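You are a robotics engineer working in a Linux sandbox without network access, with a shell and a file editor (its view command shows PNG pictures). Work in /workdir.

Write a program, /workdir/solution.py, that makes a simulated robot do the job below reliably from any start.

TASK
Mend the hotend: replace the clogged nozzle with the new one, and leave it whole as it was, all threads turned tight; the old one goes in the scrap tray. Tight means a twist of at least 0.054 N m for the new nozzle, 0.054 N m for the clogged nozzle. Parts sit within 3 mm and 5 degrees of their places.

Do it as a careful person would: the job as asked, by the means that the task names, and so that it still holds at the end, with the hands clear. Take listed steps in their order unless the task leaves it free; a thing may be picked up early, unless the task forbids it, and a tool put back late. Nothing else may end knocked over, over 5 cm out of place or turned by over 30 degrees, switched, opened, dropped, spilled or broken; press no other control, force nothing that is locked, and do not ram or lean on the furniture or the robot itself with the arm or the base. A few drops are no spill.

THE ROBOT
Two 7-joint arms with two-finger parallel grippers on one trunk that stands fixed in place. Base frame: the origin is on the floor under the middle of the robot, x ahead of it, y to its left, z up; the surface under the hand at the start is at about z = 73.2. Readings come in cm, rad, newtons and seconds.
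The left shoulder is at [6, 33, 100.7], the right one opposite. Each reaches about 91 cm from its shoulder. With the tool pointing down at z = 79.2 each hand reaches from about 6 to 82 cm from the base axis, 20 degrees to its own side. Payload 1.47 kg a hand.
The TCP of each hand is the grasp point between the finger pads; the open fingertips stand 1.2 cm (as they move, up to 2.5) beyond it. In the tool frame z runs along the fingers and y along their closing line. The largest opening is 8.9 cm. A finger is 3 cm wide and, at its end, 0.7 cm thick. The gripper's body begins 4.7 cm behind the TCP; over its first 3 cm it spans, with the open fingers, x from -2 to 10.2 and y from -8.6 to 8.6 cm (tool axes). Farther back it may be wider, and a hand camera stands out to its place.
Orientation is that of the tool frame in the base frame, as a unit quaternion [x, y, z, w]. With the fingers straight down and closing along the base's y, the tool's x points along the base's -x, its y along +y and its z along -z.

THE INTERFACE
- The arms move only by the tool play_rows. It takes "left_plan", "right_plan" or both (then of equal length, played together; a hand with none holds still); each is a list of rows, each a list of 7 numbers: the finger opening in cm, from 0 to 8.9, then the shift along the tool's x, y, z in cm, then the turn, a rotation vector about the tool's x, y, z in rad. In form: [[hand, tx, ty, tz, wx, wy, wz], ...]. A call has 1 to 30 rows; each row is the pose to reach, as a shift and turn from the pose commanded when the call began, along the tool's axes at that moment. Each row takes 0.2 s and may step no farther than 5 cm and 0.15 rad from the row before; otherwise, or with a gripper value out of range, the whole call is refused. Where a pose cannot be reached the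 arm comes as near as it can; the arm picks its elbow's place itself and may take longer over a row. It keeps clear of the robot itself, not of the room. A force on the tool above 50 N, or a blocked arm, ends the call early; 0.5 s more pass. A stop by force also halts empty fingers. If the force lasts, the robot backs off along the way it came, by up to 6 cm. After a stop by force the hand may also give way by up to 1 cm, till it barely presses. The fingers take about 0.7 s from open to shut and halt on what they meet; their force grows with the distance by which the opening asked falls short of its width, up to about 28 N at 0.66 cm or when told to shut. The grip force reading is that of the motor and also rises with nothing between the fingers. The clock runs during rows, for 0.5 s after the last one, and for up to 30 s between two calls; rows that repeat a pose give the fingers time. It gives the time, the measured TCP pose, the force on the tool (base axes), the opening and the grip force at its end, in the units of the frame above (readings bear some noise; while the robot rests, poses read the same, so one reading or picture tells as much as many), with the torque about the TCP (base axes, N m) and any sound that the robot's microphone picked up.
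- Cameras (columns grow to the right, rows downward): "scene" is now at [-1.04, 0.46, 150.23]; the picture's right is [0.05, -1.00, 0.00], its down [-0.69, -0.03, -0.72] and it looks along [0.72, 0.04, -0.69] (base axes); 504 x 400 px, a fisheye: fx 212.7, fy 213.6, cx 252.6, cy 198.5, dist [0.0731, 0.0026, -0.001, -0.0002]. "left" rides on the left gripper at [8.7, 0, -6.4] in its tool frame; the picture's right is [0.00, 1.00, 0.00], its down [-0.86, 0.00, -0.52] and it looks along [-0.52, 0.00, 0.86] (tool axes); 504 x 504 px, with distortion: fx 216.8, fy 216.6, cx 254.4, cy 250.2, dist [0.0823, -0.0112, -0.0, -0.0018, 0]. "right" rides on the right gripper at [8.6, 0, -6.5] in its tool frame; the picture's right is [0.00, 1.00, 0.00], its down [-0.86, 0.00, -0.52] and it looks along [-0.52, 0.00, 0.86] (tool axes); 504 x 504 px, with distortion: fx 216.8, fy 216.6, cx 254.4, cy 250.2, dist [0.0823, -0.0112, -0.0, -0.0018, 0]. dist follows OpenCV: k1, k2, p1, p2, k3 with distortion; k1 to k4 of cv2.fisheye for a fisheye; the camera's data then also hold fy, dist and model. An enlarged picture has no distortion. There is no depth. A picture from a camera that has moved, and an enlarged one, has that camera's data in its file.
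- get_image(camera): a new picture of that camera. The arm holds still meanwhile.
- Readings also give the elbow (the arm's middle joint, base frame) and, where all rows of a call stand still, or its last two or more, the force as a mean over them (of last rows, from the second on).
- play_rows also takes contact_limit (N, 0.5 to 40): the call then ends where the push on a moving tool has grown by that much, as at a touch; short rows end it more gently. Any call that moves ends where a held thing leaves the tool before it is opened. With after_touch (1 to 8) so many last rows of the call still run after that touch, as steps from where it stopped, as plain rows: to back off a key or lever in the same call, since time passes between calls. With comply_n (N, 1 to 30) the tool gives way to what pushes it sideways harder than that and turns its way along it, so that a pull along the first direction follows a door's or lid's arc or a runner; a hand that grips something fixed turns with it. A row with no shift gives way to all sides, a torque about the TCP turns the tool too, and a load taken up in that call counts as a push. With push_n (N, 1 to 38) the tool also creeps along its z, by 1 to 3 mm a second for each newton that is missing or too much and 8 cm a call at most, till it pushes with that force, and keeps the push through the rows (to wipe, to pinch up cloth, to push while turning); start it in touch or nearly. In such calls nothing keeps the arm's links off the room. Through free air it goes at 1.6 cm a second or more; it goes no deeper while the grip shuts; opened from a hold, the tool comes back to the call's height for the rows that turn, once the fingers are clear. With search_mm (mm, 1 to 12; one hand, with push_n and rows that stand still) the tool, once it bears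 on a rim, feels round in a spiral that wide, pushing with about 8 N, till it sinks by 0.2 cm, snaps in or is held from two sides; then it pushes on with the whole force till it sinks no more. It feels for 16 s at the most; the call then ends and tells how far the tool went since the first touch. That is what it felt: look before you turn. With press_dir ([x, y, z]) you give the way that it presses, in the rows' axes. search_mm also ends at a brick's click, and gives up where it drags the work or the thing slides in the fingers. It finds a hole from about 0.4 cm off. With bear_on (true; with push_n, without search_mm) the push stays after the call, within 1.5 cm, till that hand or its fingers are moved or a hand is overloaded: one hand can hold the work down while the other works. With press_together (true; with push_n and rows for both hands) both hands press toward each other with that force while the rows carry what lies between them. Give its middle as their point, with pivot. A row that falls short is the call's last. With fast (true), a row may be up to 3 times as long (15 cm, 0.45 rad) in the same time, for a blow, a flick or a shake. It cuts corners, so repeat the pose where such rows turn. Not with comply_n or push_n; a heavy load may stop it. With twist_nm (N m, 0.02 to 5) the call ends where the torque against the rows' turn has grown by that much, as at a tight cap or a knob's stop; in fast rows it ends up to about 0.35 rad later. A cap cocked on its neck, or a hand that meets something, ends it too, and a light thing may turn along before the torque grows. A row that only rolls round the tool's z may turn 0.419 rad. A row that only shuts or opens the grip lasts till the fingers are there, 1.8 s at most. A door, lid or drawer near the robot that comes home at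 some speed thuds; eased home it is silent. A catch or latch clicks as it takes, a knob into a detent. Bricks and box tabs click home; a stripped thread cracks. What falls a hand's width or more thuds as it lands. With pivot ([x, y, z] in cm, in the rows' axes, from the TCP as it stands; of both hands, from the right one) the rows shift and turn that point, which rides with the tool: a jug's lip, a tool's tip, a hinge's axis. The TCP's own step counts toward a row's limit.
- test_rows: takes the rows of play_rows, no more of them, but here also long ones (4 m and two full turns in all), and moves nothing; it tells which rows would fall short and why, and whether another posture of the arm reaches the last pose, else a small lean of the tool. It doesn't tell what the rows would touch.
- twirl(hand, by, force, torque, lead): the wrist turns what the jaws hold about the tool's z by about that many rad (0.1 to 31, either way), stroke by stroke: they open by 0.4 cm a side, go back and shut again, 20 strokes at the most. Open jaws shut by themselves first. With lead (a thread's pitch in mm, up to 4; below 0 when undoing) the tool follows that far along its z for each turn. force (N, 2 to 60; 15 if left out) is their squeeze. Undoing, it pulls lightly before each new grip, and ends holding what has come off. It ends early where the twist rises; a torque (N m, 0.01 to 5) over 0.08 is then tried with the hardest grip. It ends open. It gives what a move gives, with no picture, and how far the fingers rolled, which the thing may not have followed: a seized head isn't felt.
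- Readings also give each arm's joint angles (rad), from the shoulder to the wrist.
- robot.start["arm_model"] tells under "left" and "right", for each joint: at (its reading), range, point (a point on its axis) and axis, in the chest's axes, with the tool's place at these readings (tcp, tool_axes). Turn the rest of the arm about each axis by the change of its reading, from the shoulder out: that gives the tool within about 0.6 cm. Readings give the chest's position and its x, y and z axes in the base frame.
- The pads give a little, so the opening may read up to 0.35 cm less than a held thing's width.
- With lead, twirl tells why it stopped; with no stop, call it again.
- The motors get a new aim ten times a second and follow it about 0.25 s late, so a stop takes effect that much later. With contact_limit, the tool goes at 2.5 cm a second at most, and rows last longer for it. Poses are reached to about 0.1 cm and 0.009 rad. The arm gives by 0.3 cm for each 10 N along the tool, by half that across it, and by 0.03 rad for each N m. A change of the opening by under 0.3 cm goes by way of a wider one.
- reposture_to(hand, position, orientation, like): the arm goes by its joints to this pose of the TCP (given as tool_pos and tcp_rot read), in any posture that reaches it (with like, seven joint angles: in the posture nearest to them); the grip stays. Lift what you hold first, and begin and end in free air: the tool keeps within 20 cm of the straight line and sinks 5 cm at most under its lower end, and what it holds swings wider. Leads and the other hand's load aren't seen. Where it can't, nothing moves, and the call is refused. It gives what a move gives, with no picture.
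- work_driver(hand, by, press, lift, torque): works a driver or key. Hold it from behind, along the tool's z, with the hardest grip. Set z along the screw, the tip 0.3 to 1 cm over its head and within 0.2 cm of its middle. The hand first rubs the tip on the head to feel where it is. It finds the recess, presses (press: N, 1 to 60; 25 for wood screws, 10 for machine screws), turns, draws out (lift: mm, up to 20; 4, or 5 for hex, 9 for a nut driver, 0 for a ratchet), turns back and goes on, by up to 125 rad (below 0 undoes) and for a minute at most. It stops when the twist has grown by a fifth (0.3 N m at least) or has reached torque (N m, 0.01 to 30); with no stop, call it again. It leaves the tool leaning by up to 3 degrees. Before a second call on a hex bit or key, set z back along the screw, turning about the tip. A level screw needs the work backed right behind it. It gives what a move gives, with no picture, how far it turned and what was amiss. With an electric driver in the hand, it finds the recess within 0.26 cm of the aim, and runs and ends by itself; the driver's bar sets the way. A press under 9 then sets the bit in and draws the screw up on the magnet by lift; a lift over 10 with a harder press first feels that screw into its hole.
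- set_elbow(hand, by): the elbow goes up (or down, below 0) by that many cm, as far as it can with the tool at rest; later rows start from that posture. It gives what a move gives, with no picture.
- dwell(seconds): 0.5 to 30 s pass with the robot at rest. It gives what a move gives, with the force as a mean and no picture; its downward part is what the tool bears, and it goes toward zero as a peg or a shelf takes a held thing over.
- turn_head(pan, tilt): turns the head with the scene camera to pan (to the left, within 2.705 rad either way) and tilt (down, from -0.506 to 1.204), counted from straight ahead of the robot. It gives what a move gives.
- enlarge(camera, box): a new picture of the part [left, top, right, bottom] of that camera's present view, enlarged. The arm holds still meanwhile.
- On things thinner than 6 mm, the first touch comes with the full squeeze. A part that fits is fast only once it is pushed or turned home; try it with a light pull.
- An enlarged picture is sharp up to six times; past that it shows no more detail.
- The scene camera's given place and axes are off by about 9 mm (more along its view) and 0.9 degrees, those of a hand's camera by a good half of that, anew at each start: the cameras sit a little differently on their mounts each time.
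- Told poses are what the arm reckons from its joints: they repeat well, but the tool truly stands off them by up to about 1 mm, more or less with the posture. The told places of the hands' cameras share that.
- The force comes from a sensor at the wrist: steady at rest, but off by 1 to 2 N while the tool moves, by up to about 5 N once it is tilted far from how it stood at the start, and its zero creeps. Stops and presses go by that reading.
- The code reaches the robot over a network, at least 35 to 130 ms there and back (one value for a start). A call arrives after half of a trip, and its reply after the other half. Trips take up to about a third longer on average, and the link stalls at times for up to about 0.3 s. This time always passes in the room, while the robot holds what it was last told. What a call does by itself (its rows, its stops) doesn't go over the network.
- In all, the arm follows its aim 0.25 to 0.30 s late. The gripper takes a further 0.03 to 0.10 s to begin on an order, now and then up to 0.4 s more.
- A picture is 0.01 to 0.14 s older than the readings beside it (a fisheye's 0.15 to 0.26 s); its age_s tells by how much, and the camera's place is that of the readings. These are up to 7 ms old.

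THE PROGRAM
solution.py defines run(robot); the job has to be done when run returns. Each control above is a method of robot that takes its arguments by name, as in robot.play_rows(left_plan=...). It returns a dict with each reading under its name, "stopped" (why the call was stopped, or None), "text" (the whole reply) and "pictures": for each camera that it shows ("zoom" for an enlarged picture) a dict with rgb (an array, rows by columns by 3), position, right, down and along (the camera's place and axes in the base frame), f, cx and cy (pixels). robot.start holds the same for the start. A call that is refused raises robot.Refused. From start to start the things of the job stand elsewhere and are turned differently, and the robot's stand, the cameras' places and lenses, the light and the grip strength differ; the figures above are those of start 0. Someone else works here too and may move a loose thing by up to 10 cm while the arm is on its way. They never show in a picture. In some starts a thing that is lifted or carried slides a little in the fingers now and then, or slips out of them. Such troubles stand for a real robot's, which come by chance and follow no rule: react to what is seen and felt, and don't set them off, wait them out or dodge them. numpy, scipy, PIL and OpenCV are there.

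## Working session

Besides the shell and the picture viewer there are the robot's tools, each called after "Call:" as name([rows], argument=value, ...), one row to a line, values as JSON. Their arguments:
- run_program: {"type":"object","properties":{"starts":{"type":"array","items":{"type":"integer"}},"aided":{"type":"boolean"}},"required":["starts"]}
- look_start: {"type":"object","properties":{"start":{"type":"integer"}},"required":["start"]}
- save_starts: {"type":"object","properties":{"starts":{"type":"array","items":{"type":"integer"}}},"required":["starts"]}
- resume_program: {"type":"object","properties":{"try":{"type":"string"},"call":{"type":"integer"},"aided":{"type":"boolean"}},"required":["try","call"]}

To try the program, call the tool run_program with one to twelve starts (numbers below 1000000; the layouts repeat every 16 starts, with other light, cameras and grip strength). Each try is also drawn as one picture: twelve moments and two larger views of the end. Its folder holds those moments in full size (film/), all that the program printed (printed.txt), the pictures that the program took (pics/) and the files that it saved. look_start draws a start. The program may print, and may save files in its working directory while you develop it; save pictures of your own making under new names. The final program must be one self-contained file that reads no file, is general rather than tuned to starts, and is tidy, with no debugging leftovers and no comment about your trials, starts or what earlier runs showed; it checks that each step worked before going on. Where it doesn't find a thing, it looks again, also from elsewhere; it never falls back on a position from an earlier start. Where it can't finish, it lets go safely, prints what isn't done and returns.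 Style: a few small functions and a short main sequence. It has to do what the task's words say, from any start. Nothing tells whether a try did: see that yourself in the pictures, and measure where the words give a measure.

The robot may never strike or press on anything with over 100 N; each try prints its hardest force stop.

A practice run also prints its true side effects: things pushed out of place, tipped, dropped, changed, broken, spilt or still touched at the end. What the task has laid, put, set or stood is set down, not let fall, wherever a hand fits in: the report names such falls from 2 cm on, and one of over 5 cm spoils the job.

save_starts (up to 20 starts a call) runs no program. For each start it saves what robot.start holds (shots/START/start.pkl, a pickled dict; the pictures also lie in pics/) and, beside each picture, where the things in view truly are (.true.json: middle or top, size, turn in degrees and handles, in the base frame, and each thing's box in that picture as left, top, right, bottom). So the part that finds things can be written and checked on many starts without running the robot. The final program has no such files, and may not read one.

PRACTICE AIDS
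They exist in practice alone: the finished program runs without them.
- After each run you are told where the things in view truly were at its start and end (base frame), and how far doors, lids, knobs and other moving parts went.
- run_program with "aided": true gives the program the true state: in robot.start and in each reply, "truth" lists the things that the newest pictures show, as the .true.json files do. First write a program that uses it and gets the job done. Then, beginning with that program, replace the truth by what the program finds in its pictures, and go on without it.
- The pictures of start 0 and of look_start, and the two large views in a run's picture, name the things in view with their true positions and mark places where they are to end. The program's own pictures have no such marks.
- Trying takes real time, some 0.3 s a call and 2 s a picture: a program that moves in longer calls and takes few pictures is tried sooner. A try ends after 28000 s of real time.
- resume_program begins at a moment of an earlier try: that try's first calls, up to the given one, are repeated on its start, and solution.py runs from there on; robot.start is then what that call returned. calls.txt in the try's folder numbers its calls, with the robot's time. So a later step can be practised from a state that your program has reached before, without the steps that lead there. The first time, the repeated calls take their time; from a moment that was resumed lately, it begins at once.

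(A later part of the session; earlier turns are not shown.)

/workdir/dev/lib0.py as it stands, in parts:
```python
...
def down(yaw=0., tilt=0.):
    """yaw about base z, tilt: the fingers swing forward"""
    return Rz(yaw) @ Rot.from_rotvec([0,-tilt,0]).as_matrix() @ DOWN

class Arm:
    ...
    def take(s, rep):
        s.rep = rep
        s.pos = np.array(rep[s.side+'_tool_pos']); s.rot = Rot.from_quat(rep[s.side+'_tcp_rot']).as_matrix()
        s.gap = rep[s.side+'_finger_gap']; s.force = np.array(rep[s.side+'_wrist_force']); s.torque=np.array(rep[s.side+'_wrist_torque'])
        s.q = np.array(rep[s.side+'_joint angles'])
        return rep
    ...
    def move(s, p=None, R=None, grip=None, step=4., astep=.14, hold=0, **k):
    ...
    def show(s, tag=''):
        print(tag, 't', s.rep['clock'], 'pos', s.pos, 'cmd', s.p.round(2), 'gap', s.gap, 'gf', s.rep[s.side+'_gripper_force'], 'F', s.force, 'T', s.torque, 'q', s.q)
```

View /workdir/runs/004_start0/film.png

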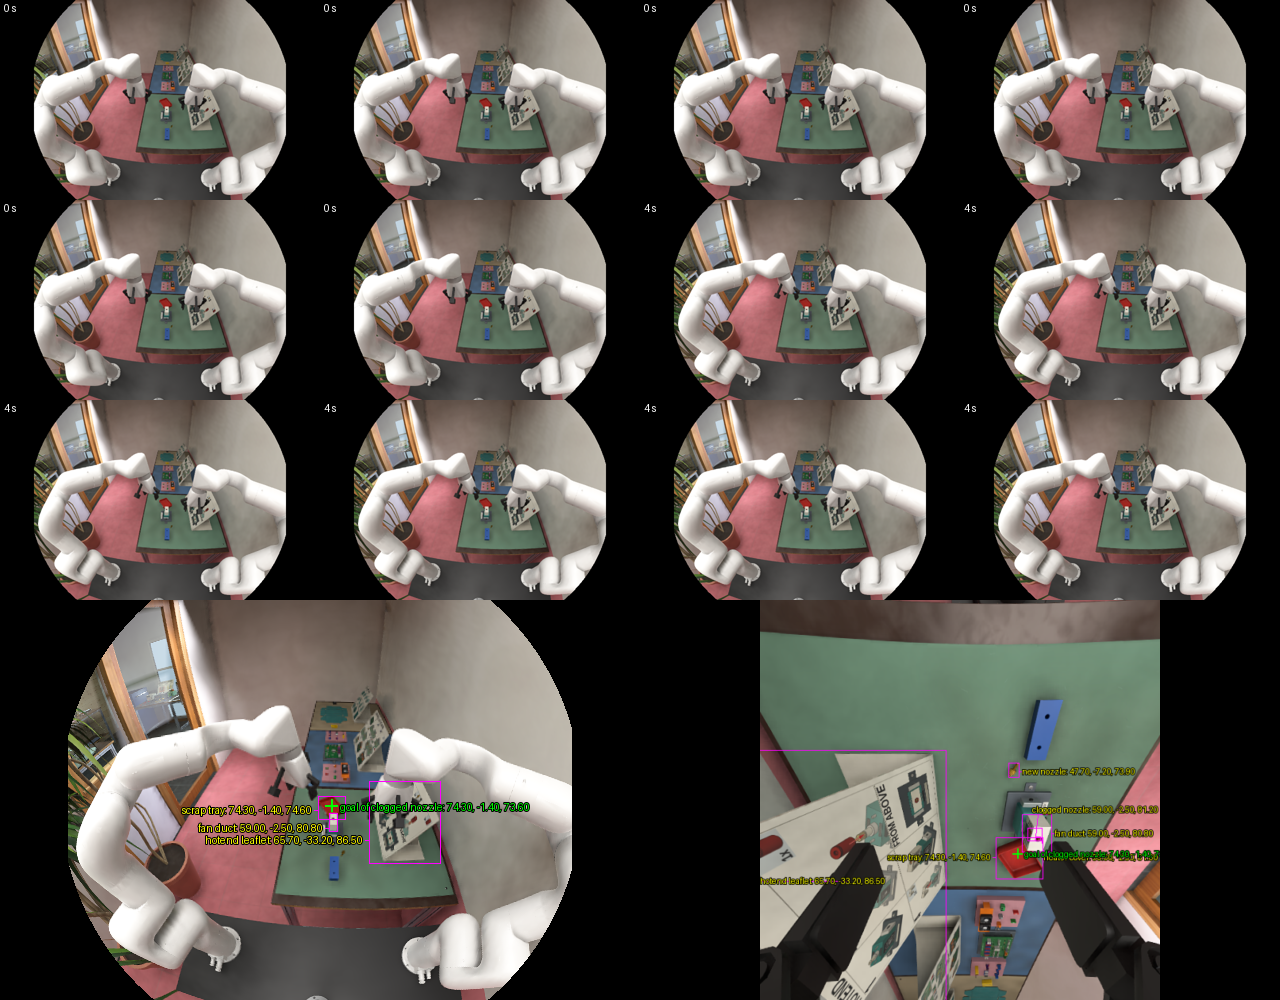

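```bash
cd /workdir; cat > dev/mont.py <<'E'
import sys, cv2, numpy as np
out, cols, size = sys.argv[1], int(sys.argv[2]), int(sys.argv[3])
ims=[]
for f in sys.argv[4:]:
    im=cv2.imread(f); h,w=im.shape[:2]; k=size/max(h,w)
    im=cv2.resize(im,None,fx=k,fy=k,interpolation=cv2.INTER_AREA if k<1 else cv2.INTER_CUBIC)
    c=np.zeros((size,size,3),np.uint8); c[:im.shape[0],:im.shape[1]]=im[:size,:size]
    cv2.putText(c,'/'.join(f.replace('/pics','').split('/')[-2:])[:-4],(3,12),0,.42,(0,255,255),1); ims.append(c)
while len(ims)%cols: ims.append(np.zeros_like(ims[0]))
cv2.imwrite(out,np.vstack([np.hstack(ims[i:i+cols]) for i in range(0,len(ims),cols)]))
E
python3 dev/mont.py /tmp/a.png 4 400 shots/{0,1,2,3,4,5,6,7,8,9,10,11,12,13,14,15}/pics/000_scene.png
```

```text
(no output)
```

View /tmp/a.png

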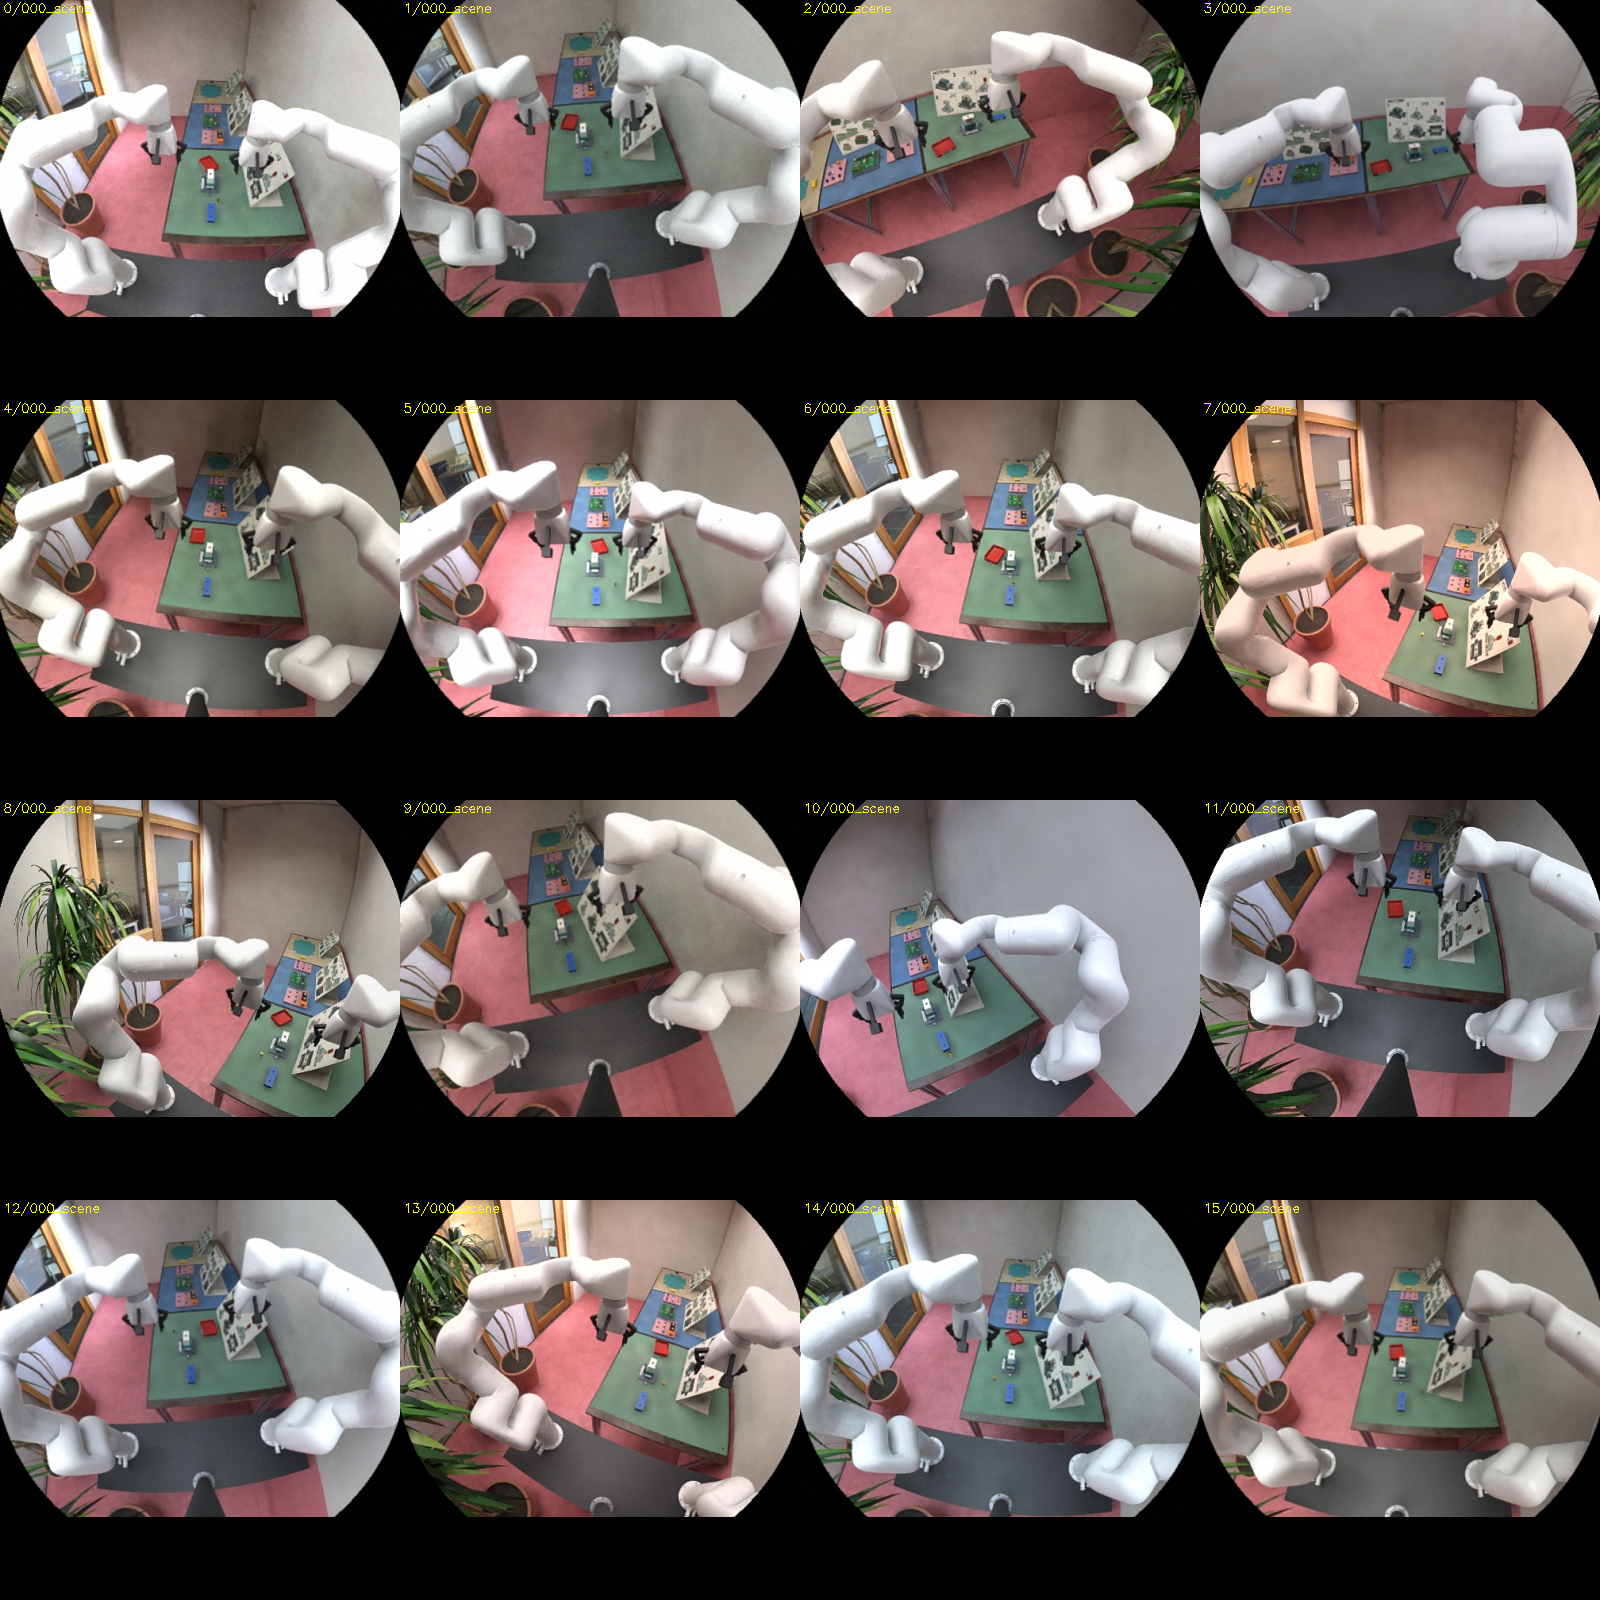

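```bash
cd /workdir; python3 dev/mont.py /tmp/a.png 4 400 shots/{0,1,2,3,4,5,6,7,8,9,10,11,12,13,14,15}/pics/000_right.png;  python3 dev/mont.py /tmp/b.png 4 400 shots/{0,1,2,3,4,5,6,7,8,9,10,11,12,13,14,15}/pics/000_left.png
cat > solution.py <<'E'
def run(robot):
    robot.enlarge(camera="scene", box=[228,115,318,190])
    robot.enlarge(camera="scene", box=[228,115,275,160])
    robot.enlarge(camera="scene", box=[268,115,318,160])
    robot.enlarge(camera="scene", box=[228,145,275,190])
    robot.enlarge(camera="scene", box=[268,145,318,190])
    robot.enlarge(camera="scene", box=[205,165,325,235])
E
```

```text
(no output)
```

Call:
run_program(starts=[3], aided=true)

```text
start 3: the program ran to its end; ended at 1 s after 6 calls; force stops 0; side effects: none; picture: runs/005_start3/film.png
truly, at the start (base frame, cm): new nozzle middle [79.9, -35.2, 74.9], turned 117.0 degrees; heater cover middle [72.5, -26.0, 81.0], turned -90.0 degrees; fan duct middle [72.5, -26.0, 80.8], turned -90.0 degrees; scrap top [66.3, -3.8, 73.6], turned -81.0 degrees; flat fuse middle [68.3, 16.0, 75.0], turned 0.0 degrees; scrap tray middle [66.3, -3.8, 74.6], turned -81.0 degrees; flat fuse middle [68.3, 22.0, 75.0], turned 0.0 degrees; terminal plug middle [73.3, 13.2, 75.0], turned -90.0 degrees; terminal plug middle [73.3, 19.0, 74.9], turned -90.0 degrees; terminal plug middle [73.3, 24.8, 74.9], turned -90.0 degrees
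truly, at the end (base frame, cm): new nozzle middle [79.9, -35.2, 74.9], turned 117.0 degrees; heater cover middle [72.5, -26.0, 81.0], turned -90.0 degrees; fan duct middle [72.5, -26.0, 80.8], turned -90.0 degrees; clogged nozzle middle [72.5, -26.0, 81.2], turned -90.0 degrees; scrap top [66.3, -3.8, 73.6], turned -81.0 degrees; flat fuse middle [68.3, 16.0, 75.0], turned 0.0 degrees; scrap tray middle [66.3, -3.8, 74.6], turned -81.0 degrees; flat fuse middle [68.3, 22.0, 75.0], turned 0.0 degrees; terminal plug middle [73.3, 13.2, 75.0], turned -90.0 degrees; terminal plug middle [73.3, 19.0, 74.9], turned -90.0 degrees; terminal plug middle [73.3, 24.8, 74.9], turned -90.0 degrees
```

View /tmp/a.png

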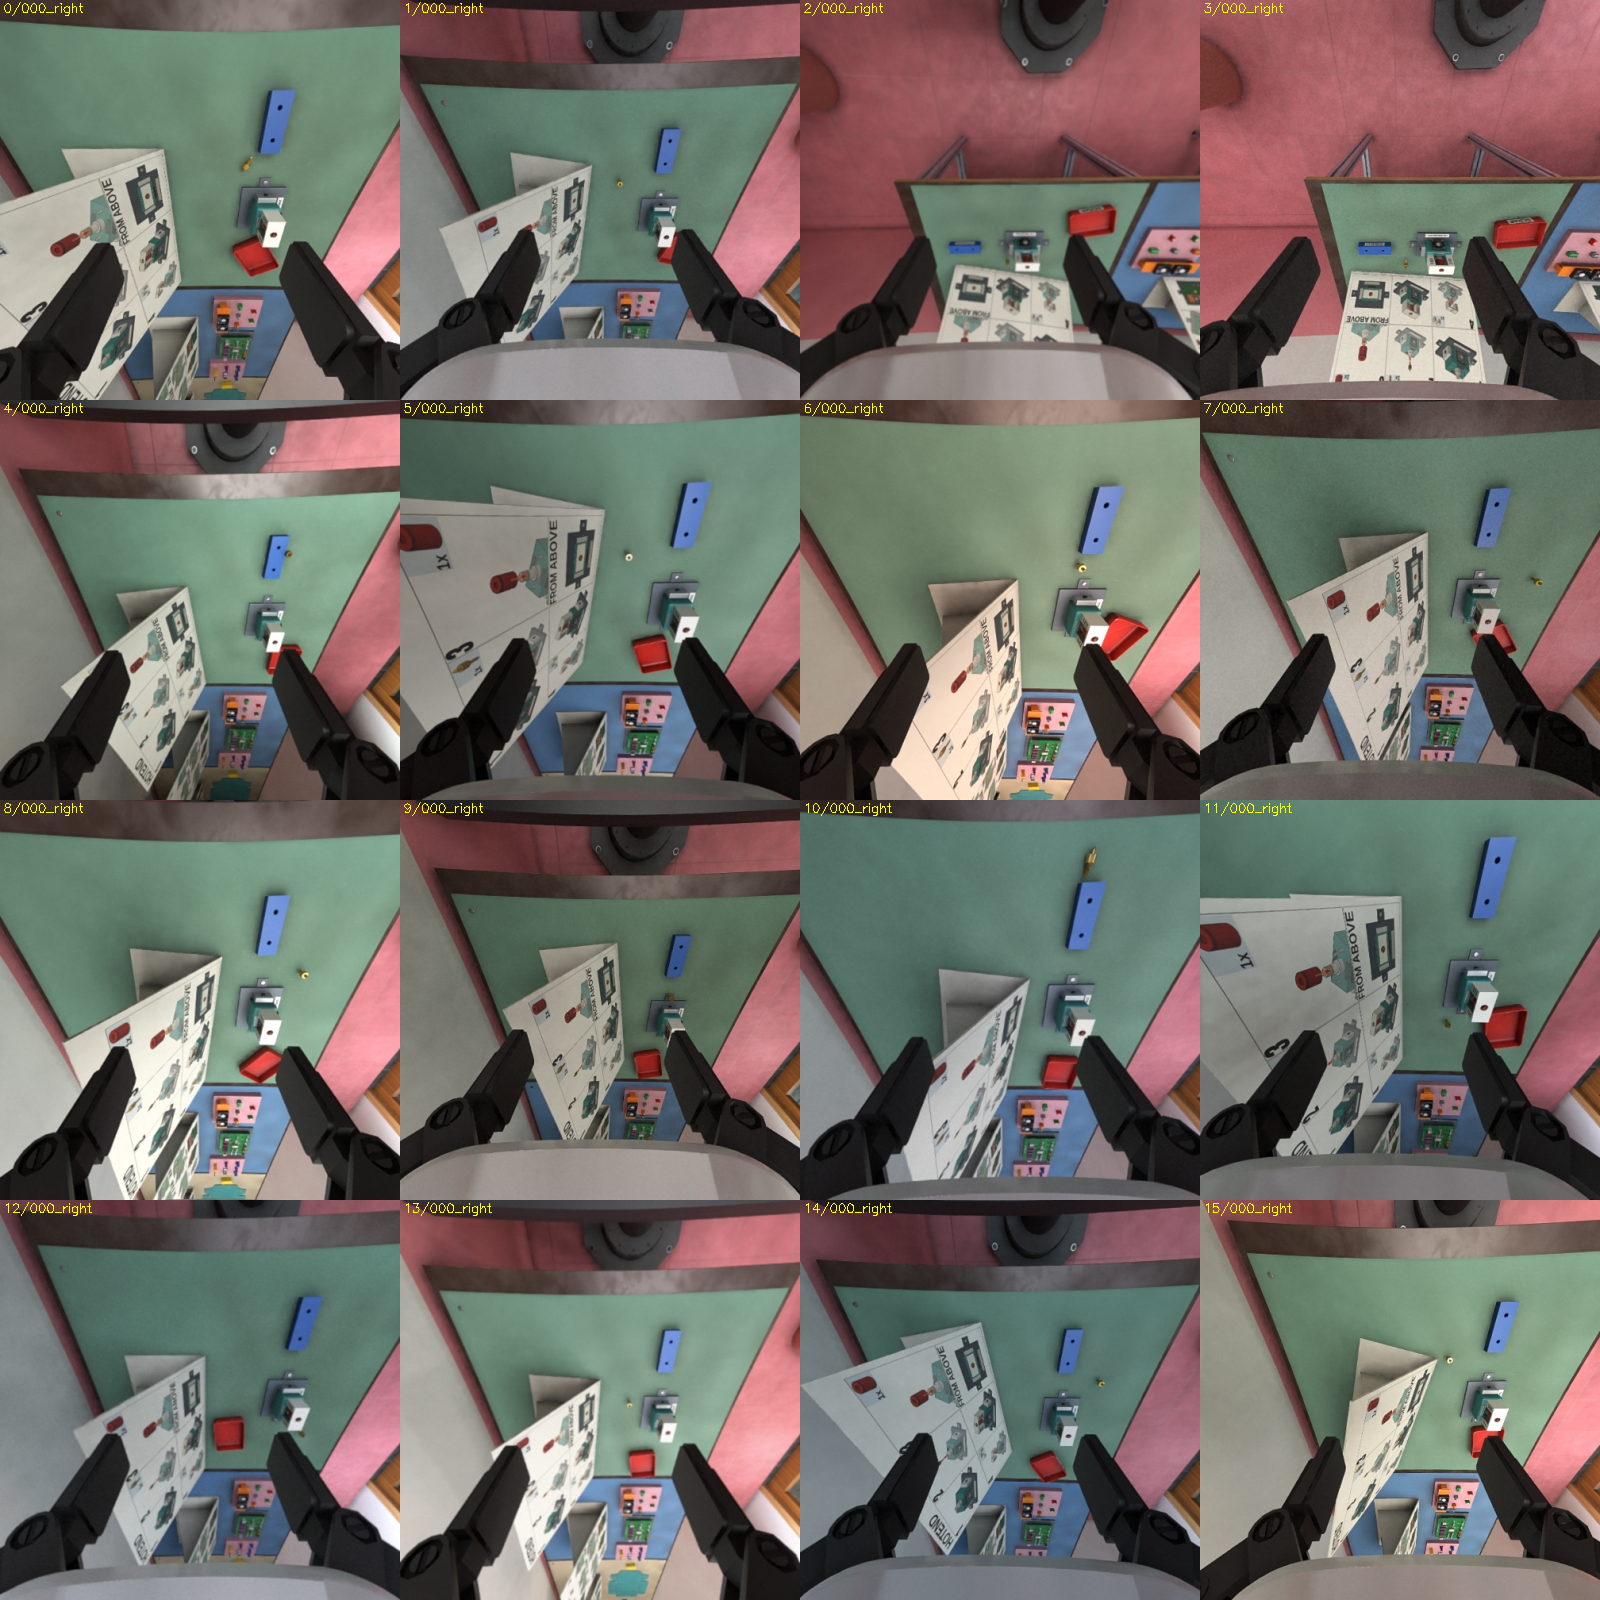

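```bash
cd /workdir; python3 dev/mont.py /tmp/a.png 3 504 runs/005_start3/pics/00{1,2,3,6,4,5}_zoom.png
```

```text
(no output)
```

View /tmp/a.png

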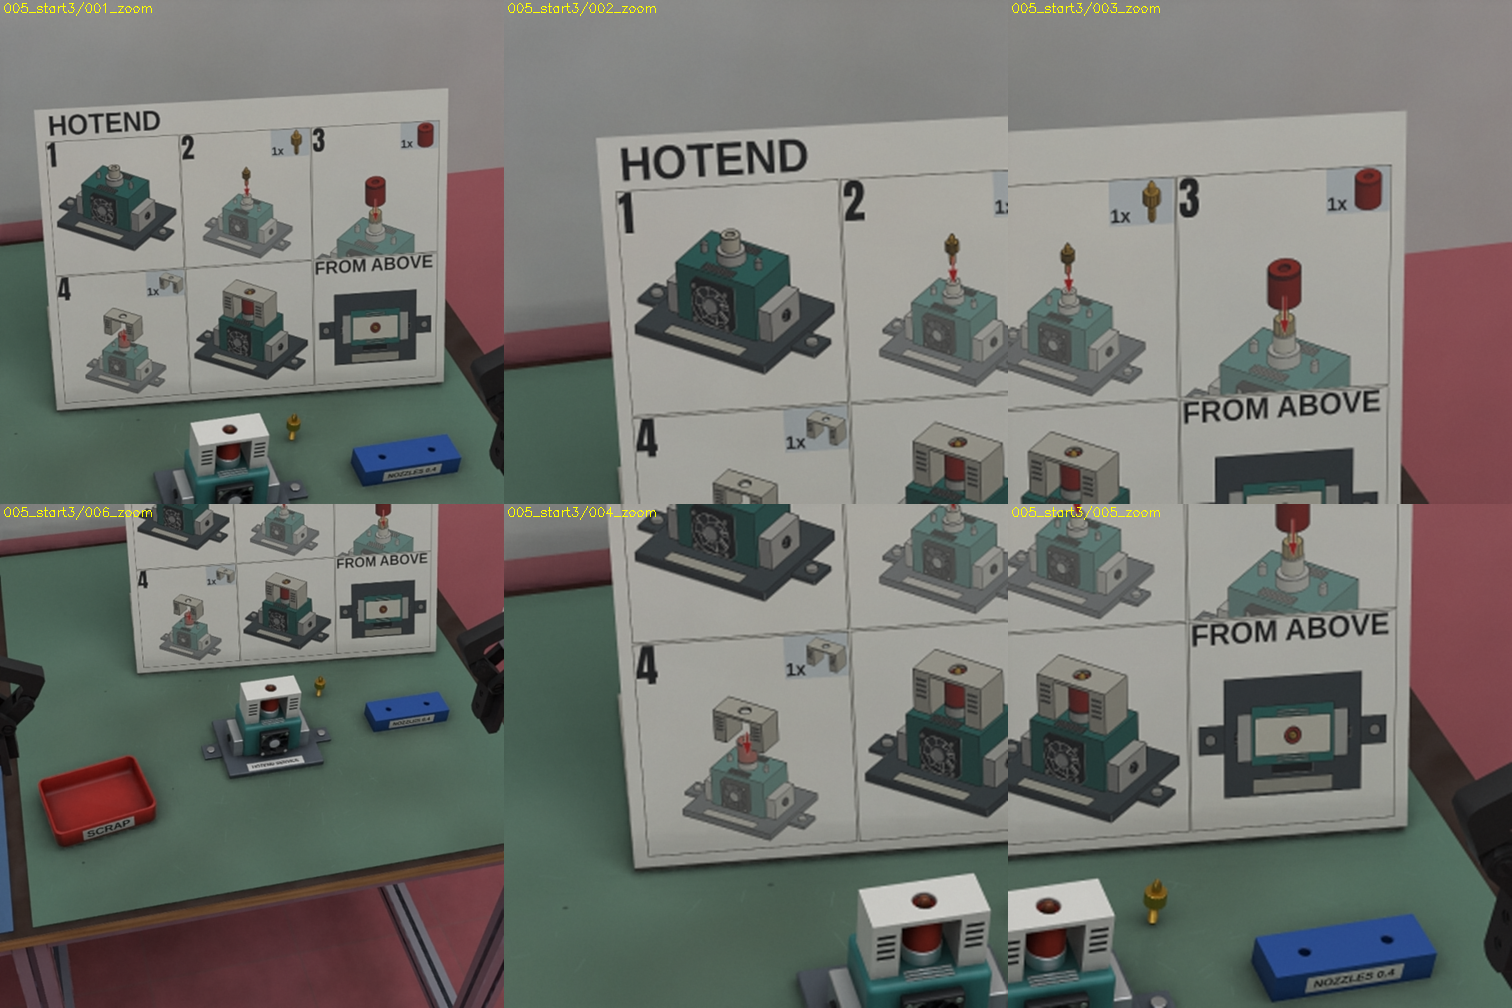

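```bash
cd /workdir; cat > dev/m.py <<'E'
def run(robot):
    np.set_printoptions(suppress=True, precision=3, linewidth=200)
    L, R = Arm(robot,'left'), Arm(robot,'right')
    def sh(tag): print(tag, L.pos, L.q, L.rep['left_elbow'], L.rep.get("left joints allow a turn about the tool's z of"))
    L.move([59,2.5,95], down(0.3)); sh('a')
    for yaw in (0,90,180,270,180,90):
        a=np.radians(yaw); 
        L.move(None, down(a)); 
        L.move([59,2.5,88], hold=2); sh(yaw)
        if yaw==270 or L.rep['clock']<25:
            robot.get_image(camera='left')
            robot.enlarge(camera='left', box=[164,150,344,330])
    L.move(grip=0, hold=5); L.show()
    robot.get_image(camera='left')
    L.move(grip=4, hold=5); L.show()
    robot.get_image(camera='left')
    print(L.rep['text'])
    for x in (65,68,70,72,74,76,78):
      for z in (76,80,86,92):
        p=np.array([6,33,0])+x*np.array([np.cos(-.4),np.sin(-.4),0]); p[2]=z
        r=robot.test_rows(left_plan=[[4,*(L.R.T@(p-L.p)),0,0,0]])
        print(x,z,r['text'][:200])
    print(r)
E
cat dev/lib0.py dev/m.py > solution.py
```

```text
(no output)
```

Call:
run_program(starts=[1], aided=true)

```text
start 1: the program ran to its end; ended at 34 s after 55 calls; force stops 0; side effects: none; picture: runs/006_start1/film.png
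truly, at the start (base frame, cm): new nozzle middle [47.6, -9.0, 74.9], turned -52.0 degrees; heater cover middle [59.0, 2.5, 81.0], turned -180.0 degrees; fan duct middle [59.0, 2.5, 80.8], turned -180.0 degrees; clogged nozzle middle [59.0, 2.5, 81.2], turned 180.0 degrees; scrap top [72.0, 11.0, 73.6], turned 163.0 degrees; hotend leaflet middle [62.6, -28.7, 86.5], turned 171.0 degrees; scrap tray middle [72.0, 11.0, 74.6], turned 163.0 degrees
truly, at the end (base frame, cm): new nozzle middle [47.6, -9.0, 74.9], turned -52.0 degrees; heater cover middle [59.0, 2.5, 81.0], turned -180.0 degrees; fan duct middle [59.0, 2.5, 80.8], turned -180.0 degrees; clogged nozzle middle [59.0, 2.5, 81.2], turned 180.0 degrees; scrap top [72.0, 11.0, 73.6], turned 163.0 degrees; scrap tray middle [72.0, 11.0, 74.6], turned 163.0 degrees; hotend leaflet middle [62.6, -28.7, 86.5], turned 171.0 degrees
[0.0, -0.524, 0.0] rad ab
76 92 left hand would fall short: row 1 (row 1: the arm is stretched; short by 6.0 cm and 0.0 rad; no clear posture reaches the last pose from here; it does with the tool turned by [0.0, -0.524, 0.0] rad ab
78 76 left hand would fall short: row 1 (row 1: the arm is stretched; short by 7.3 cm and 0.0 rad; no clear posture reaches the last pose from here; it does with the tool turned by [-0.367, -0.367, 0.0] rad
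78 80 left hand would fall short: row 1 (row 1: the arm is stretched; short by 7.1 cm and 0.0 rad; no clear posture reaches the last pose from here; it does with the tool turned by [0.0, -0.524, 0.0] rad ab
78 86 left hand would fall short: row 1 (row 1: the arm is stretched; short by 7.1 cm and 0.0 rad; no clear posture reaches the last pose from here; it does with the tool turned by [0.0, -0.524, 0.0] rad ab
78 92 left hand would fall short: row 1 (row 1: the arm is stretched; short by 8.0 cm and 0.0 rad; no clear posture reaches the last pose from here)
{'stopped': None, 'text': 'left hand would fall short: row 1 (row 1: the arm is stretched; short by 8.0 cm and 0.0 rad; no clear posture reaches the last pose from here)', 'left hand would fall short': 'row 1 (row 1: the arm is stretched; short by 8.0 cm and 0.0 rad; no clear posture reaches the last pose from here)', 'truth': [{'name': 'new nozzle', 'centre': [47.6, -9.0, 74.9], 'size': [1.4, 1.4, 3.5], 'yaw': -52.0, 'tilt': 0, 'foot_top_z': [73.2, 76.7]}, {'name': 'heater cover', 'centre': [59.0, 2.5, 81.0], 'size': [2.2, 2.2, 2.5], 'yaw': -180.0, 'tilt': 0, 'foot_top_z': [79.8, 82.3]}, {'name': 'fan duct', 'centre': [59.0, 2.5, 80.8], 'size': [6.6, 3.2, 3.9], 'yaw': -180.0, 'tilt': 0, 'foot_top_z': [78.8, 82.7]}, {'name': 'clogged nozzle', 'centre': [59.0, 2.5, 81.2], 'size': [1.4, 1.4, 3.5], 'yaw': 180.0, 'tilt': 0, 'foot_top_z': [79.4, 82.9]}, {'name': 'scrap', 'top': [72.0, 11.0, 73.6], 'size': [11.4, 8.4], 'yaw': 163.0}, {'name': 'scrap tray', 'centre': [72.0, 11.0, 74.6], 'size': [12.0, 9.0, 2.8], 'yaw': 163.0, 'tilt': 0, 'foot_top_z': [73.2, 76.0]}, {'name': 'hotend leaflet', 'centre': [62.6, -28.7, 86.5], 'size': [42.0, 19.3, 26.5], 'yaw': 171.0, 'tilt': 0, 'foot_top_z': [73.2, 99.7]}, {'name': 'terminal plug',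 'centre': [98.2, 1.7, 75.0], 'size': [2.1, 1.5, 2.1], 'yaw': 180.0, 'tilt': 0, 'foot_top_z': [73.9, 76.0]}, {'name': 'flat fuse', 'centre': [101.0, 6.7, 75.0], 'size': [1.9, 0.5, 1.9], 'yaw': -90.0, 'tilt': 0, 'foot_top_z': [74.0, 75.9]}], 'pictures': {}}
```

```bash
cd /workdir; cut -c1-170 runs/006_start1/printed.txt | head -50; ls runs/006_start1/pics/*.png | tr '\n' ' '; python3 dev/mont.py /tmp/a.png 4 400 $(ls runs/006_start1/pics/*.png | tail -n +4 | head -8) $(ls runs/006_start1/pics/*.png | tail -n 2) runs/006_start1/film/0[48]*
```

```text
a [59.04  2.6  95.03] [ 1.093  0.648 -0.822  1.386  0.475  1.314 -2.594] [18.9, 16.51, 121.9] [0.524, -5.934]
0 [58.96  2.56 87.99] [ 1.084  0.693 -0.757  1.513  0.503  1.14  -2.915] [19.3, 15.58, 120.8] [0.175, -6.283]
90 [59.02  2.54 88.03] [ 1.236  0.827 -1.021  1.494  0.728  1.23  -1.457] [17.9, 12.39, 118.49] [1.745, -4.712]
180 [59.02  2.54 87.94] [ 1.316  0.974 -1.225  1.473  0.925  1.346  0.026] [17.2, 9.8, 115.69] [3.316, -3.142]
270 [58.98  2.53 87.99] [ 1.354  1.117 -1.396  1.454  1.096  1.468  1.534] [16.81, 8.0, 112.7] [4.887, -1.571]
180 [58.97  2.56 87.99] [ 1.316  0.981 -1.234  1.466  0.929  1.356  0.03 ] [17.2, 9.69, 115.58] [3.316, -3.142]
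90 [59.03  2.57 88.01] [ 1.232  0.831 -1.023  1.487  0.728  1.239 -1.459] [18.0, 12.29, 118.41] [1.745, -4.712]
 t 29.2 pos [59.03  2.57 88.01] cmd [59.   2.5 88. ] gap 0.0 gf 23.3 F [-0.1 -0.1  0.1] T [ 0.01 -0.01  0.  ] q [ 1.232  0.831 -1.023  1.487  0.728  1.239 -1.459]
 t 31.6 pos [59.03  2.57 88.01] cmd [59.   2.5 88. ] gap 3.99 gf 0.0 F [-0.1 -0.3  0.2] T [ 0.04 -0.02  0.  ] q [ 1.232  0.831 -1.023  1.487  0.728  1.239 -1.459]
clock: 31.6
left_tool_pos: [59.03, 2.57, 88.01]
left_tcp_rot: [-0.706, 0.708, 0.001, 0.0]
left_wrist_force: [-0.1, -0.3, 0.2]
left_mean force: [-0.04, -0.23, 0.06]
left_wrist_torque: [0.04, -0.02, 0.0]
left_finger_gap: 3.99
left_gripper_force: 0.0
left_joint angles: [1.232, 0.831, -1.023, 1.487, 0.728, 1.239, -1.459]
left_elbow: [18.0, 12.29, 118.41]
right_tool_pos: [36.84, -13.35, 107.77]
right_tcp_rot: [0.0, 1.0, 0.0, 0.0]
right_wrist_force: [-0.2, -0.3, -0.2]
right_mean force: [-0.21, -0.15, -0.13]
right_wrist_torque: [0.04, -0.03, 0.01]
right_finger_gap: 8.89
right_gripper_force: 0.0
right_joint angles: [0.703, -0.386, -0.108, 2.101, -0.042, 1.424, -2.534]
right_elbow: [1.7, -37.41, 129.81]
left joints allow a turn about the tool's z of: [1.745, -4.712]
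chest position: [0.01, -0.0, 100.71]
chest axes: [[1.0, 0.0, 0.0], [0.0, 1.0, 0.0], [0.0, 0.0, 1.0]]
head pan, tilt: [-0.103, 1.004]
65 76 every row is in reach
65 80 every row is in reach
65 86 every row is in reach
65 92 every row is in reach
68 76 every row is in reach
68 80 every row is in reach
68 86 every row is in reach
68 92 every row is in reach
70 76 every row is in reach
70 80 every row is in reach
70 86 every row is in reach
70 92 every row is in reach
72 76 every row is in reach
72 80 every row is in reach
72 86 left hand would fall short: row 1 (row 1: the arm is stretched; short by 0.4 cm and 0.0 rad; no clear posture reaches the last pose from here; it does with the tool
72 92 left hand would fall short: row 1 (row 1: the arm is stretched; short by 1.8 cm and 0.0 rad; no clear posture reaches the last pose from here; it does with the tool
74 76 left hand would fall short: row 1 (row 1: the arm is stretched; short by 2.3 cm and 0.0 rad; no clear posture reaches the last pose from here; it does with the tool
74 80 left hand would fall short: row 1 (row 1: the arm is stretched; short by 2.2 cm and 0.0 rad; no clear posture reaches the last pose from here; it does with the tool
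runs/006_start1/pics/000_left.png runs/006_start1/pics/000_right.png runs/006_start1/pics/000_scene.png runs/006_start1/pics/004_left.png runs/006_start1/pics/005_zoom.png runs/006_start1/pics/009_left.png runs/006_start1/pics/010_zoom.png runs/006_start1/pics/014_left.png runs/006_start1/pics/015_zoom.png runs/006_start1/pics/018_left.png runs/006_start1/pics/019_zoom.png runs/006_start1/pics/023_left.png runs/006_start1/pics/024_zoom.png runs/006_start1/pics/029_left.png runs/006_start1/pics/031_left.png 
```

View /tmp/a.png

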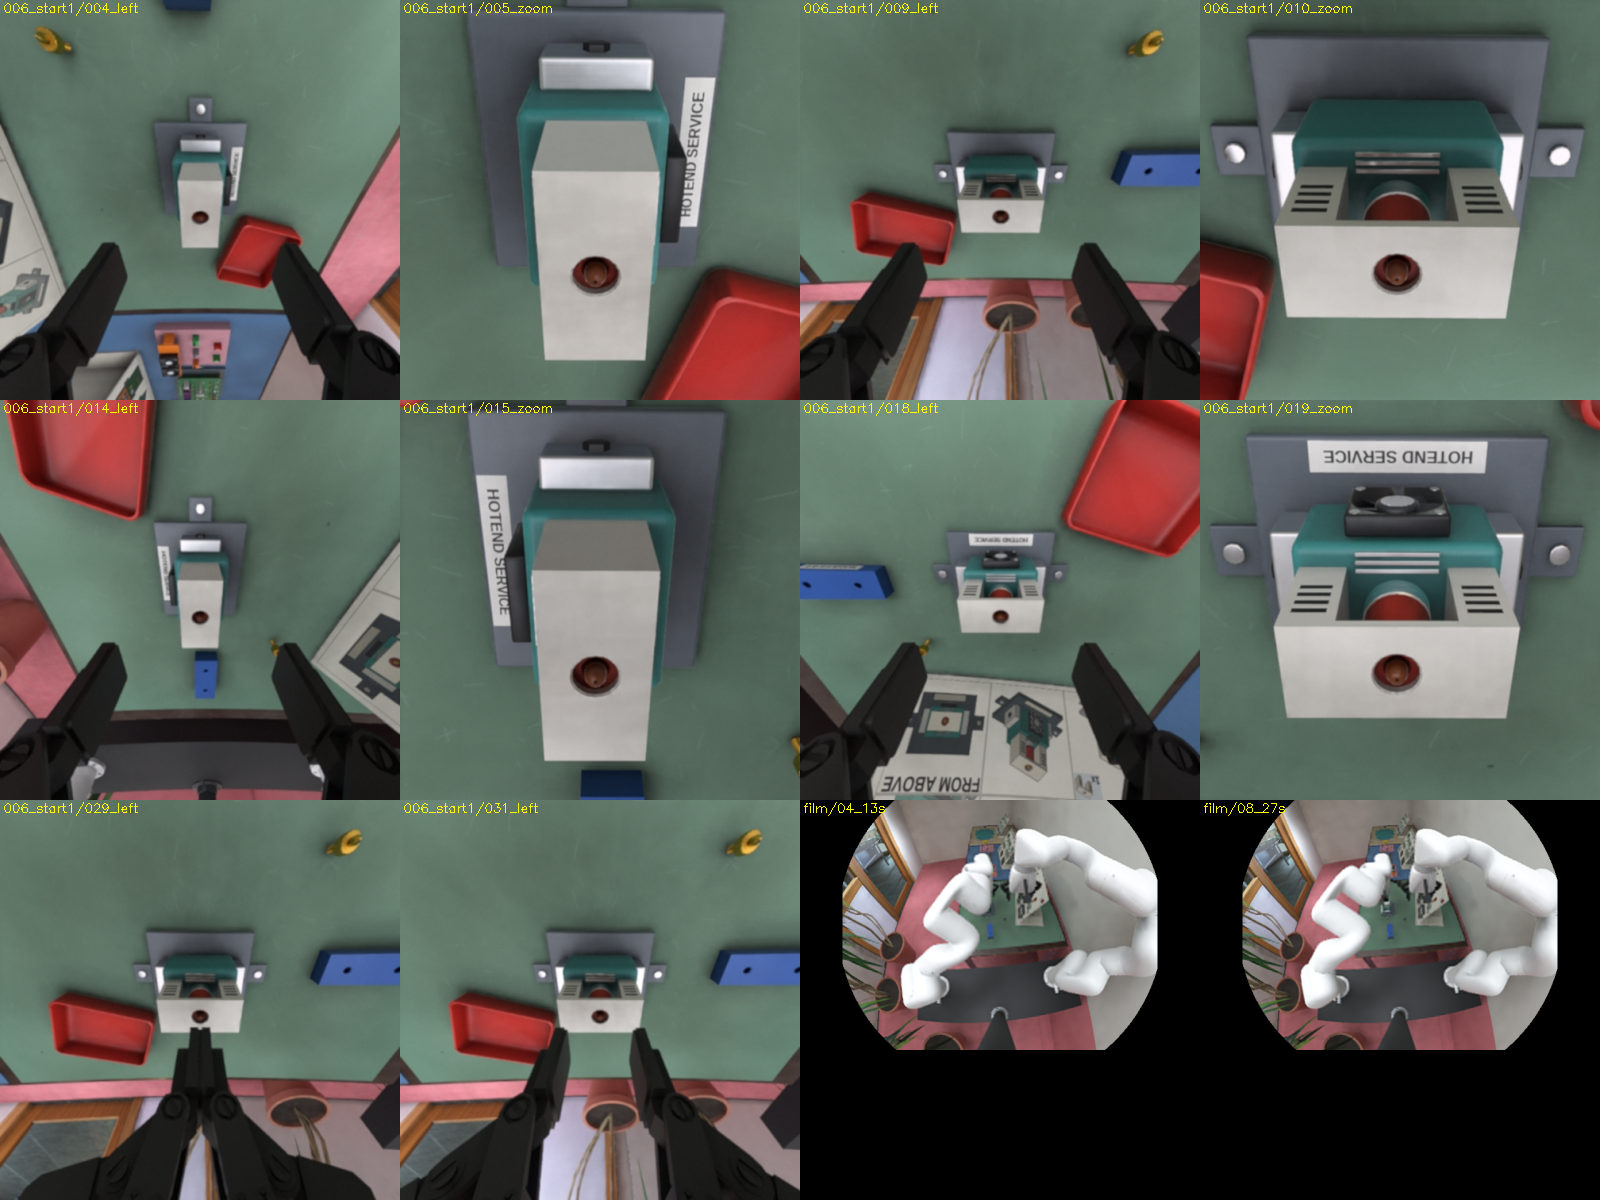

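```bash
cd /workdir; cat >> dev/lib0.py <<'E'
np.set_printoptions(suppress=True, precision=3, linewidth=200)
def tr(rep, *names):
    for t in rep.get('truth', []):
        if any(n in t['name'] for n in names): print('    truth', t['name'], t.get('centre'), t['yaw'], t.get('tilt'), t.get('foot_top_z'))
def extra(rep):
    skip=('left_','right_','chest','head pan','clock','left joints','right joints')
    print('    ', [l for l in rep['text'].split('\n') if not l.startswith(skip)])
E
cat > dev/m.py <<'E'
def run(robot):
    L = Arm(robot,'left')
    def pic(box=(164,170,344,350)):
        r=robot.enlarge(camera='left', box=list(box)); tr(r,'duct','cover','clogged')
    L.move([46,12,85], down(np.pi/2))
    for g in (0,1.4,2.2,3.2,5,6.6,8.9):
        L.move([46,12,76.3],grip=g,hold=4)
        r=L.move([46,12,73.5],contact_limit=2,step=.15); L.show(f'touch {g}')
        r=L.take(robot.dwell(seconds=.5)); L.show('   ')
    L.move([46,12,88]); L.move([59,2.5,88], grip=8.9)
    L.move([59,2.5,82.6],hold=2); L.show('at duct'); pic()
    L.move(grip=5.9,hold=6); L.show('gripped'); pic()
    for dz in (.1,.2,.4,.7,1,1.5,2.5,5):
        L.move([59,2.5,82.6+dz],step=.5,hold=1); L.show(f'lift {dz}')
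    pic(); extra(L.rep)
    L.move([46,12,87.6]); L.move([46,12,77.6]); L.move([46,12,76],contact_limit=3,step=.15); L.show('down'); pic()
    L.move(grip=8.9,hold=4); L.move([46,12,88]); pic()
    L.move([59,2.5,88], grip=4); pic((194,170,314,290))
    L.move([59,2.5,83.2],hold=2); pic()
    L.move(grip=1.8,hold=6); L.show('gripped'); pic()
    for dz in (.1,.2,.4,.7,1,1.5,2.5,5):
        L.move([59,2.5,83.2+dz],step=.5,hold=1); L.show(f'lift {dz}')
    pic(); extra(L.rep)
    L.move([54,14,88]); L.move([54,14,77.2]); L.move([54,14,76],contact_limit=3,step=.15); L.show('down'); pic()
    L.move(grip=4,hold=4); L.move([54,14,82]); pic()
    L.move([54,14,88]);L.move([59,2.5,88], grip=4); pic((194,170,314,290))
E
cat dev/lib0.py dev/m.py > solution.py
```

```text
(no output)
```

Call:
run_program(starts=[1], aided=true)

```text
start 1: the program ran to its end; ended at 94 s after 69 calls; force stops 0; side effects: none; picture: runs/007_start1/film.png
truly, at the start (base frame, cm): new nozzle middle [47.6, -9.0, 74.9], turned -52.0 degrees; heater cover middle [59.0, 2.5, 81.0], turned -180.0 degrees; fan duct middle [59.0, 2.5, 80.8], turned -180.0 degrees; clogged nozzle middle [59.0, 2.5, 81.2], turned 180.0 degrees; scrap top [72.0, 11.0, 73.6], turned 163.0 degrees; hotend leaflet middle [62.6, -28.7, 86.5], turned 171.0 degrees; scrap tray middle [72.0, 11.0, 74.6], turned 163.0 degrees
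truly, at the end (base frame, cm): new nozzle middle [47.6, -9.0, 74.9], turned -52.0 degrees; heater cover middle [54.1, 13.9, 74.4], turned -180.0 degrees; fan duct middle [46.0, 11.9, 75.1], turned 180.0 degrees; clogged nozzle middle [59.0, 2.5, 81.2], turned 180.0 degrees; scrap top [72.0, 11.0, 73.6], turned 163.0 degrees; scrap tray middle [72.0, 11.0, 74.6], turned 163.0 degrees; hotend leaflet middle [62.6, -28.7, 86.5], turned 171.0 degrees; terminal plug middle [98.2, 1.7, 75.0], turned 180.0 degrees; flat fuse middle [101.0, 6.7, 75.0], turned -90.0 degrees
, 2.5, 81.2] 180.0 0 [79.4, 82.9]
lift 0.1 t 72.4 pos [59.02  2.54 83.2 ] cmd [59.   2.5 83.3] gap 2.24 gf 14.0 F [ 1.1 -0.8 -1.9] T [ 0.   -0.06  0.01] q [ 0.993  0.71  -0.611  1.564  0.457  1.012 -1.319]
lift 0.2 t 74.2 pos [59.05  2.54 83.32] cmd [59.   2.5 83.4] gap 2.24 gf 13.4 F [-0.5 -0.1  0.6] T [ 0.01 -0.04  0.01] q [ 0.991  0.71  -0.611  1.559  0.456  1.016 -1.318]
lift 0.4 t 75.3 pos [59.05  2.55 83.53] cmd [59.   2.5 83.6] gap 2.24 gf 13.5 F [-0.1  0.   0. ] T [-0.01 -0.02  0.  ] q [ 0.991  0.707 -0.611  1.559  0.454  1.019 -1.318]
lift 0.7 t 76.3 pos [59.07  2.53 83.83] cmd [59.   2.5 83.9] gap 2.24 gf 13.7 F [-0.3  0.   0.2] T [ 0.01 -0.03  0.  ] q [ 0.991  0.703 -0.613  1.557  0.45   1.026 -1.314]
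lift 1 t 77.4 pos [59.05  2.56 84.14] cmd [59.   2.5 84.2] gap 2.24 gf 13.5 F [-0.3  0.   0.3] T [-0.01 -0.05  0.  ] q [ 0.993  0.698 -0.614  1.555  0.447  1.031 -1.312]
lift 1.5 t 78.6 pos [59.03  2.56 84.61] cmd [59.   2.5 84.7] gap 2.24 gf 13.0 F [-0.1  0.1  0.1] T [-0.01 -0.02 -0.01] q [ 0.993  0.691 -0.616  1.552  0.442  1.04  -1.309]
lift 2.5 t 80.1 pos [59.02  2.54 85.67] cmd [59.   2.5 85.7] gap 2.24 gf 13.8 F [-0.4 -0.1  0.1] T [ 0.   -0.06  0.  ] q [ 0.995  0.675 -0.62   1.543  0.429  1.059 -1.302]
lift 5 t 82.1 pos [59.04  2.57 88.13] cmd [59.   2.5 88.2] gap 2.24 gf 13.6 F [-0.1 -0.2  0. ] T [ 0.02 -0.02  0.  ] q [ 0.993  0.644 -0.627  1.517  0.405  1.112 -1.288]
    truth heater cover [59.0, 2.5, 86.0] 180.0 0 [84.7, 87.2]
    truth fan duct [46.0, 11.9, 75.1] 180.0 0 [73.2, 77.1]
    truth clogged nozzle [59.0, 2.5, 81.2] 180.0 0 [79.4, 82.9]
     []
stopped: stopped in row 7 (left hand): the force on the tool changed by as much as was asked; the commanded pose now lies on the row's line, as far along as the tool got
down t 87.8 pos [54.06 13.94 76.62] cmd [54.06 13.94 76.62] gap 2.24 gf 13.4 F [-0.2  0.3  0.5] T [-0.03 -0.04  0.01] q [ 0.962  0.56  -0.606  2.033  0.494  0.693 -1.532]
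    truth heater cover [54.1, 13.9, 74.4] 180.0 0 [73.2, 75.7]
    truth fan duct [46.0, 11.9, 75.1] 180.0 0 [73.2, 77.1]
    truth clogged nozzle [59.0, 2.5, 81.2] 180.0 0 [79.4, 82.9]
    truth heater cover [54.1, 13.9, 74.4] -180.0 0 [73.2, 75.7]
    truth fan duct [46.0, 11.9, 75.1] 180.0 0 [73.2, 77.1]
    truth clogged nozzle [59.0, 2.5, 81.2] 180.0 0 [79.4, 82.9]
    truth heater cover [54.1, 13.9, 74.4] -180.0 0 [73.2, 75.7]
    truth fan duct [46.0, 11.9, 75.1] 180.0 0 [73.2, 77.1]
    truth clogged nozzle [59.0, 2.5, 81.2] 180.0 0 [79.4, 82.9]
```

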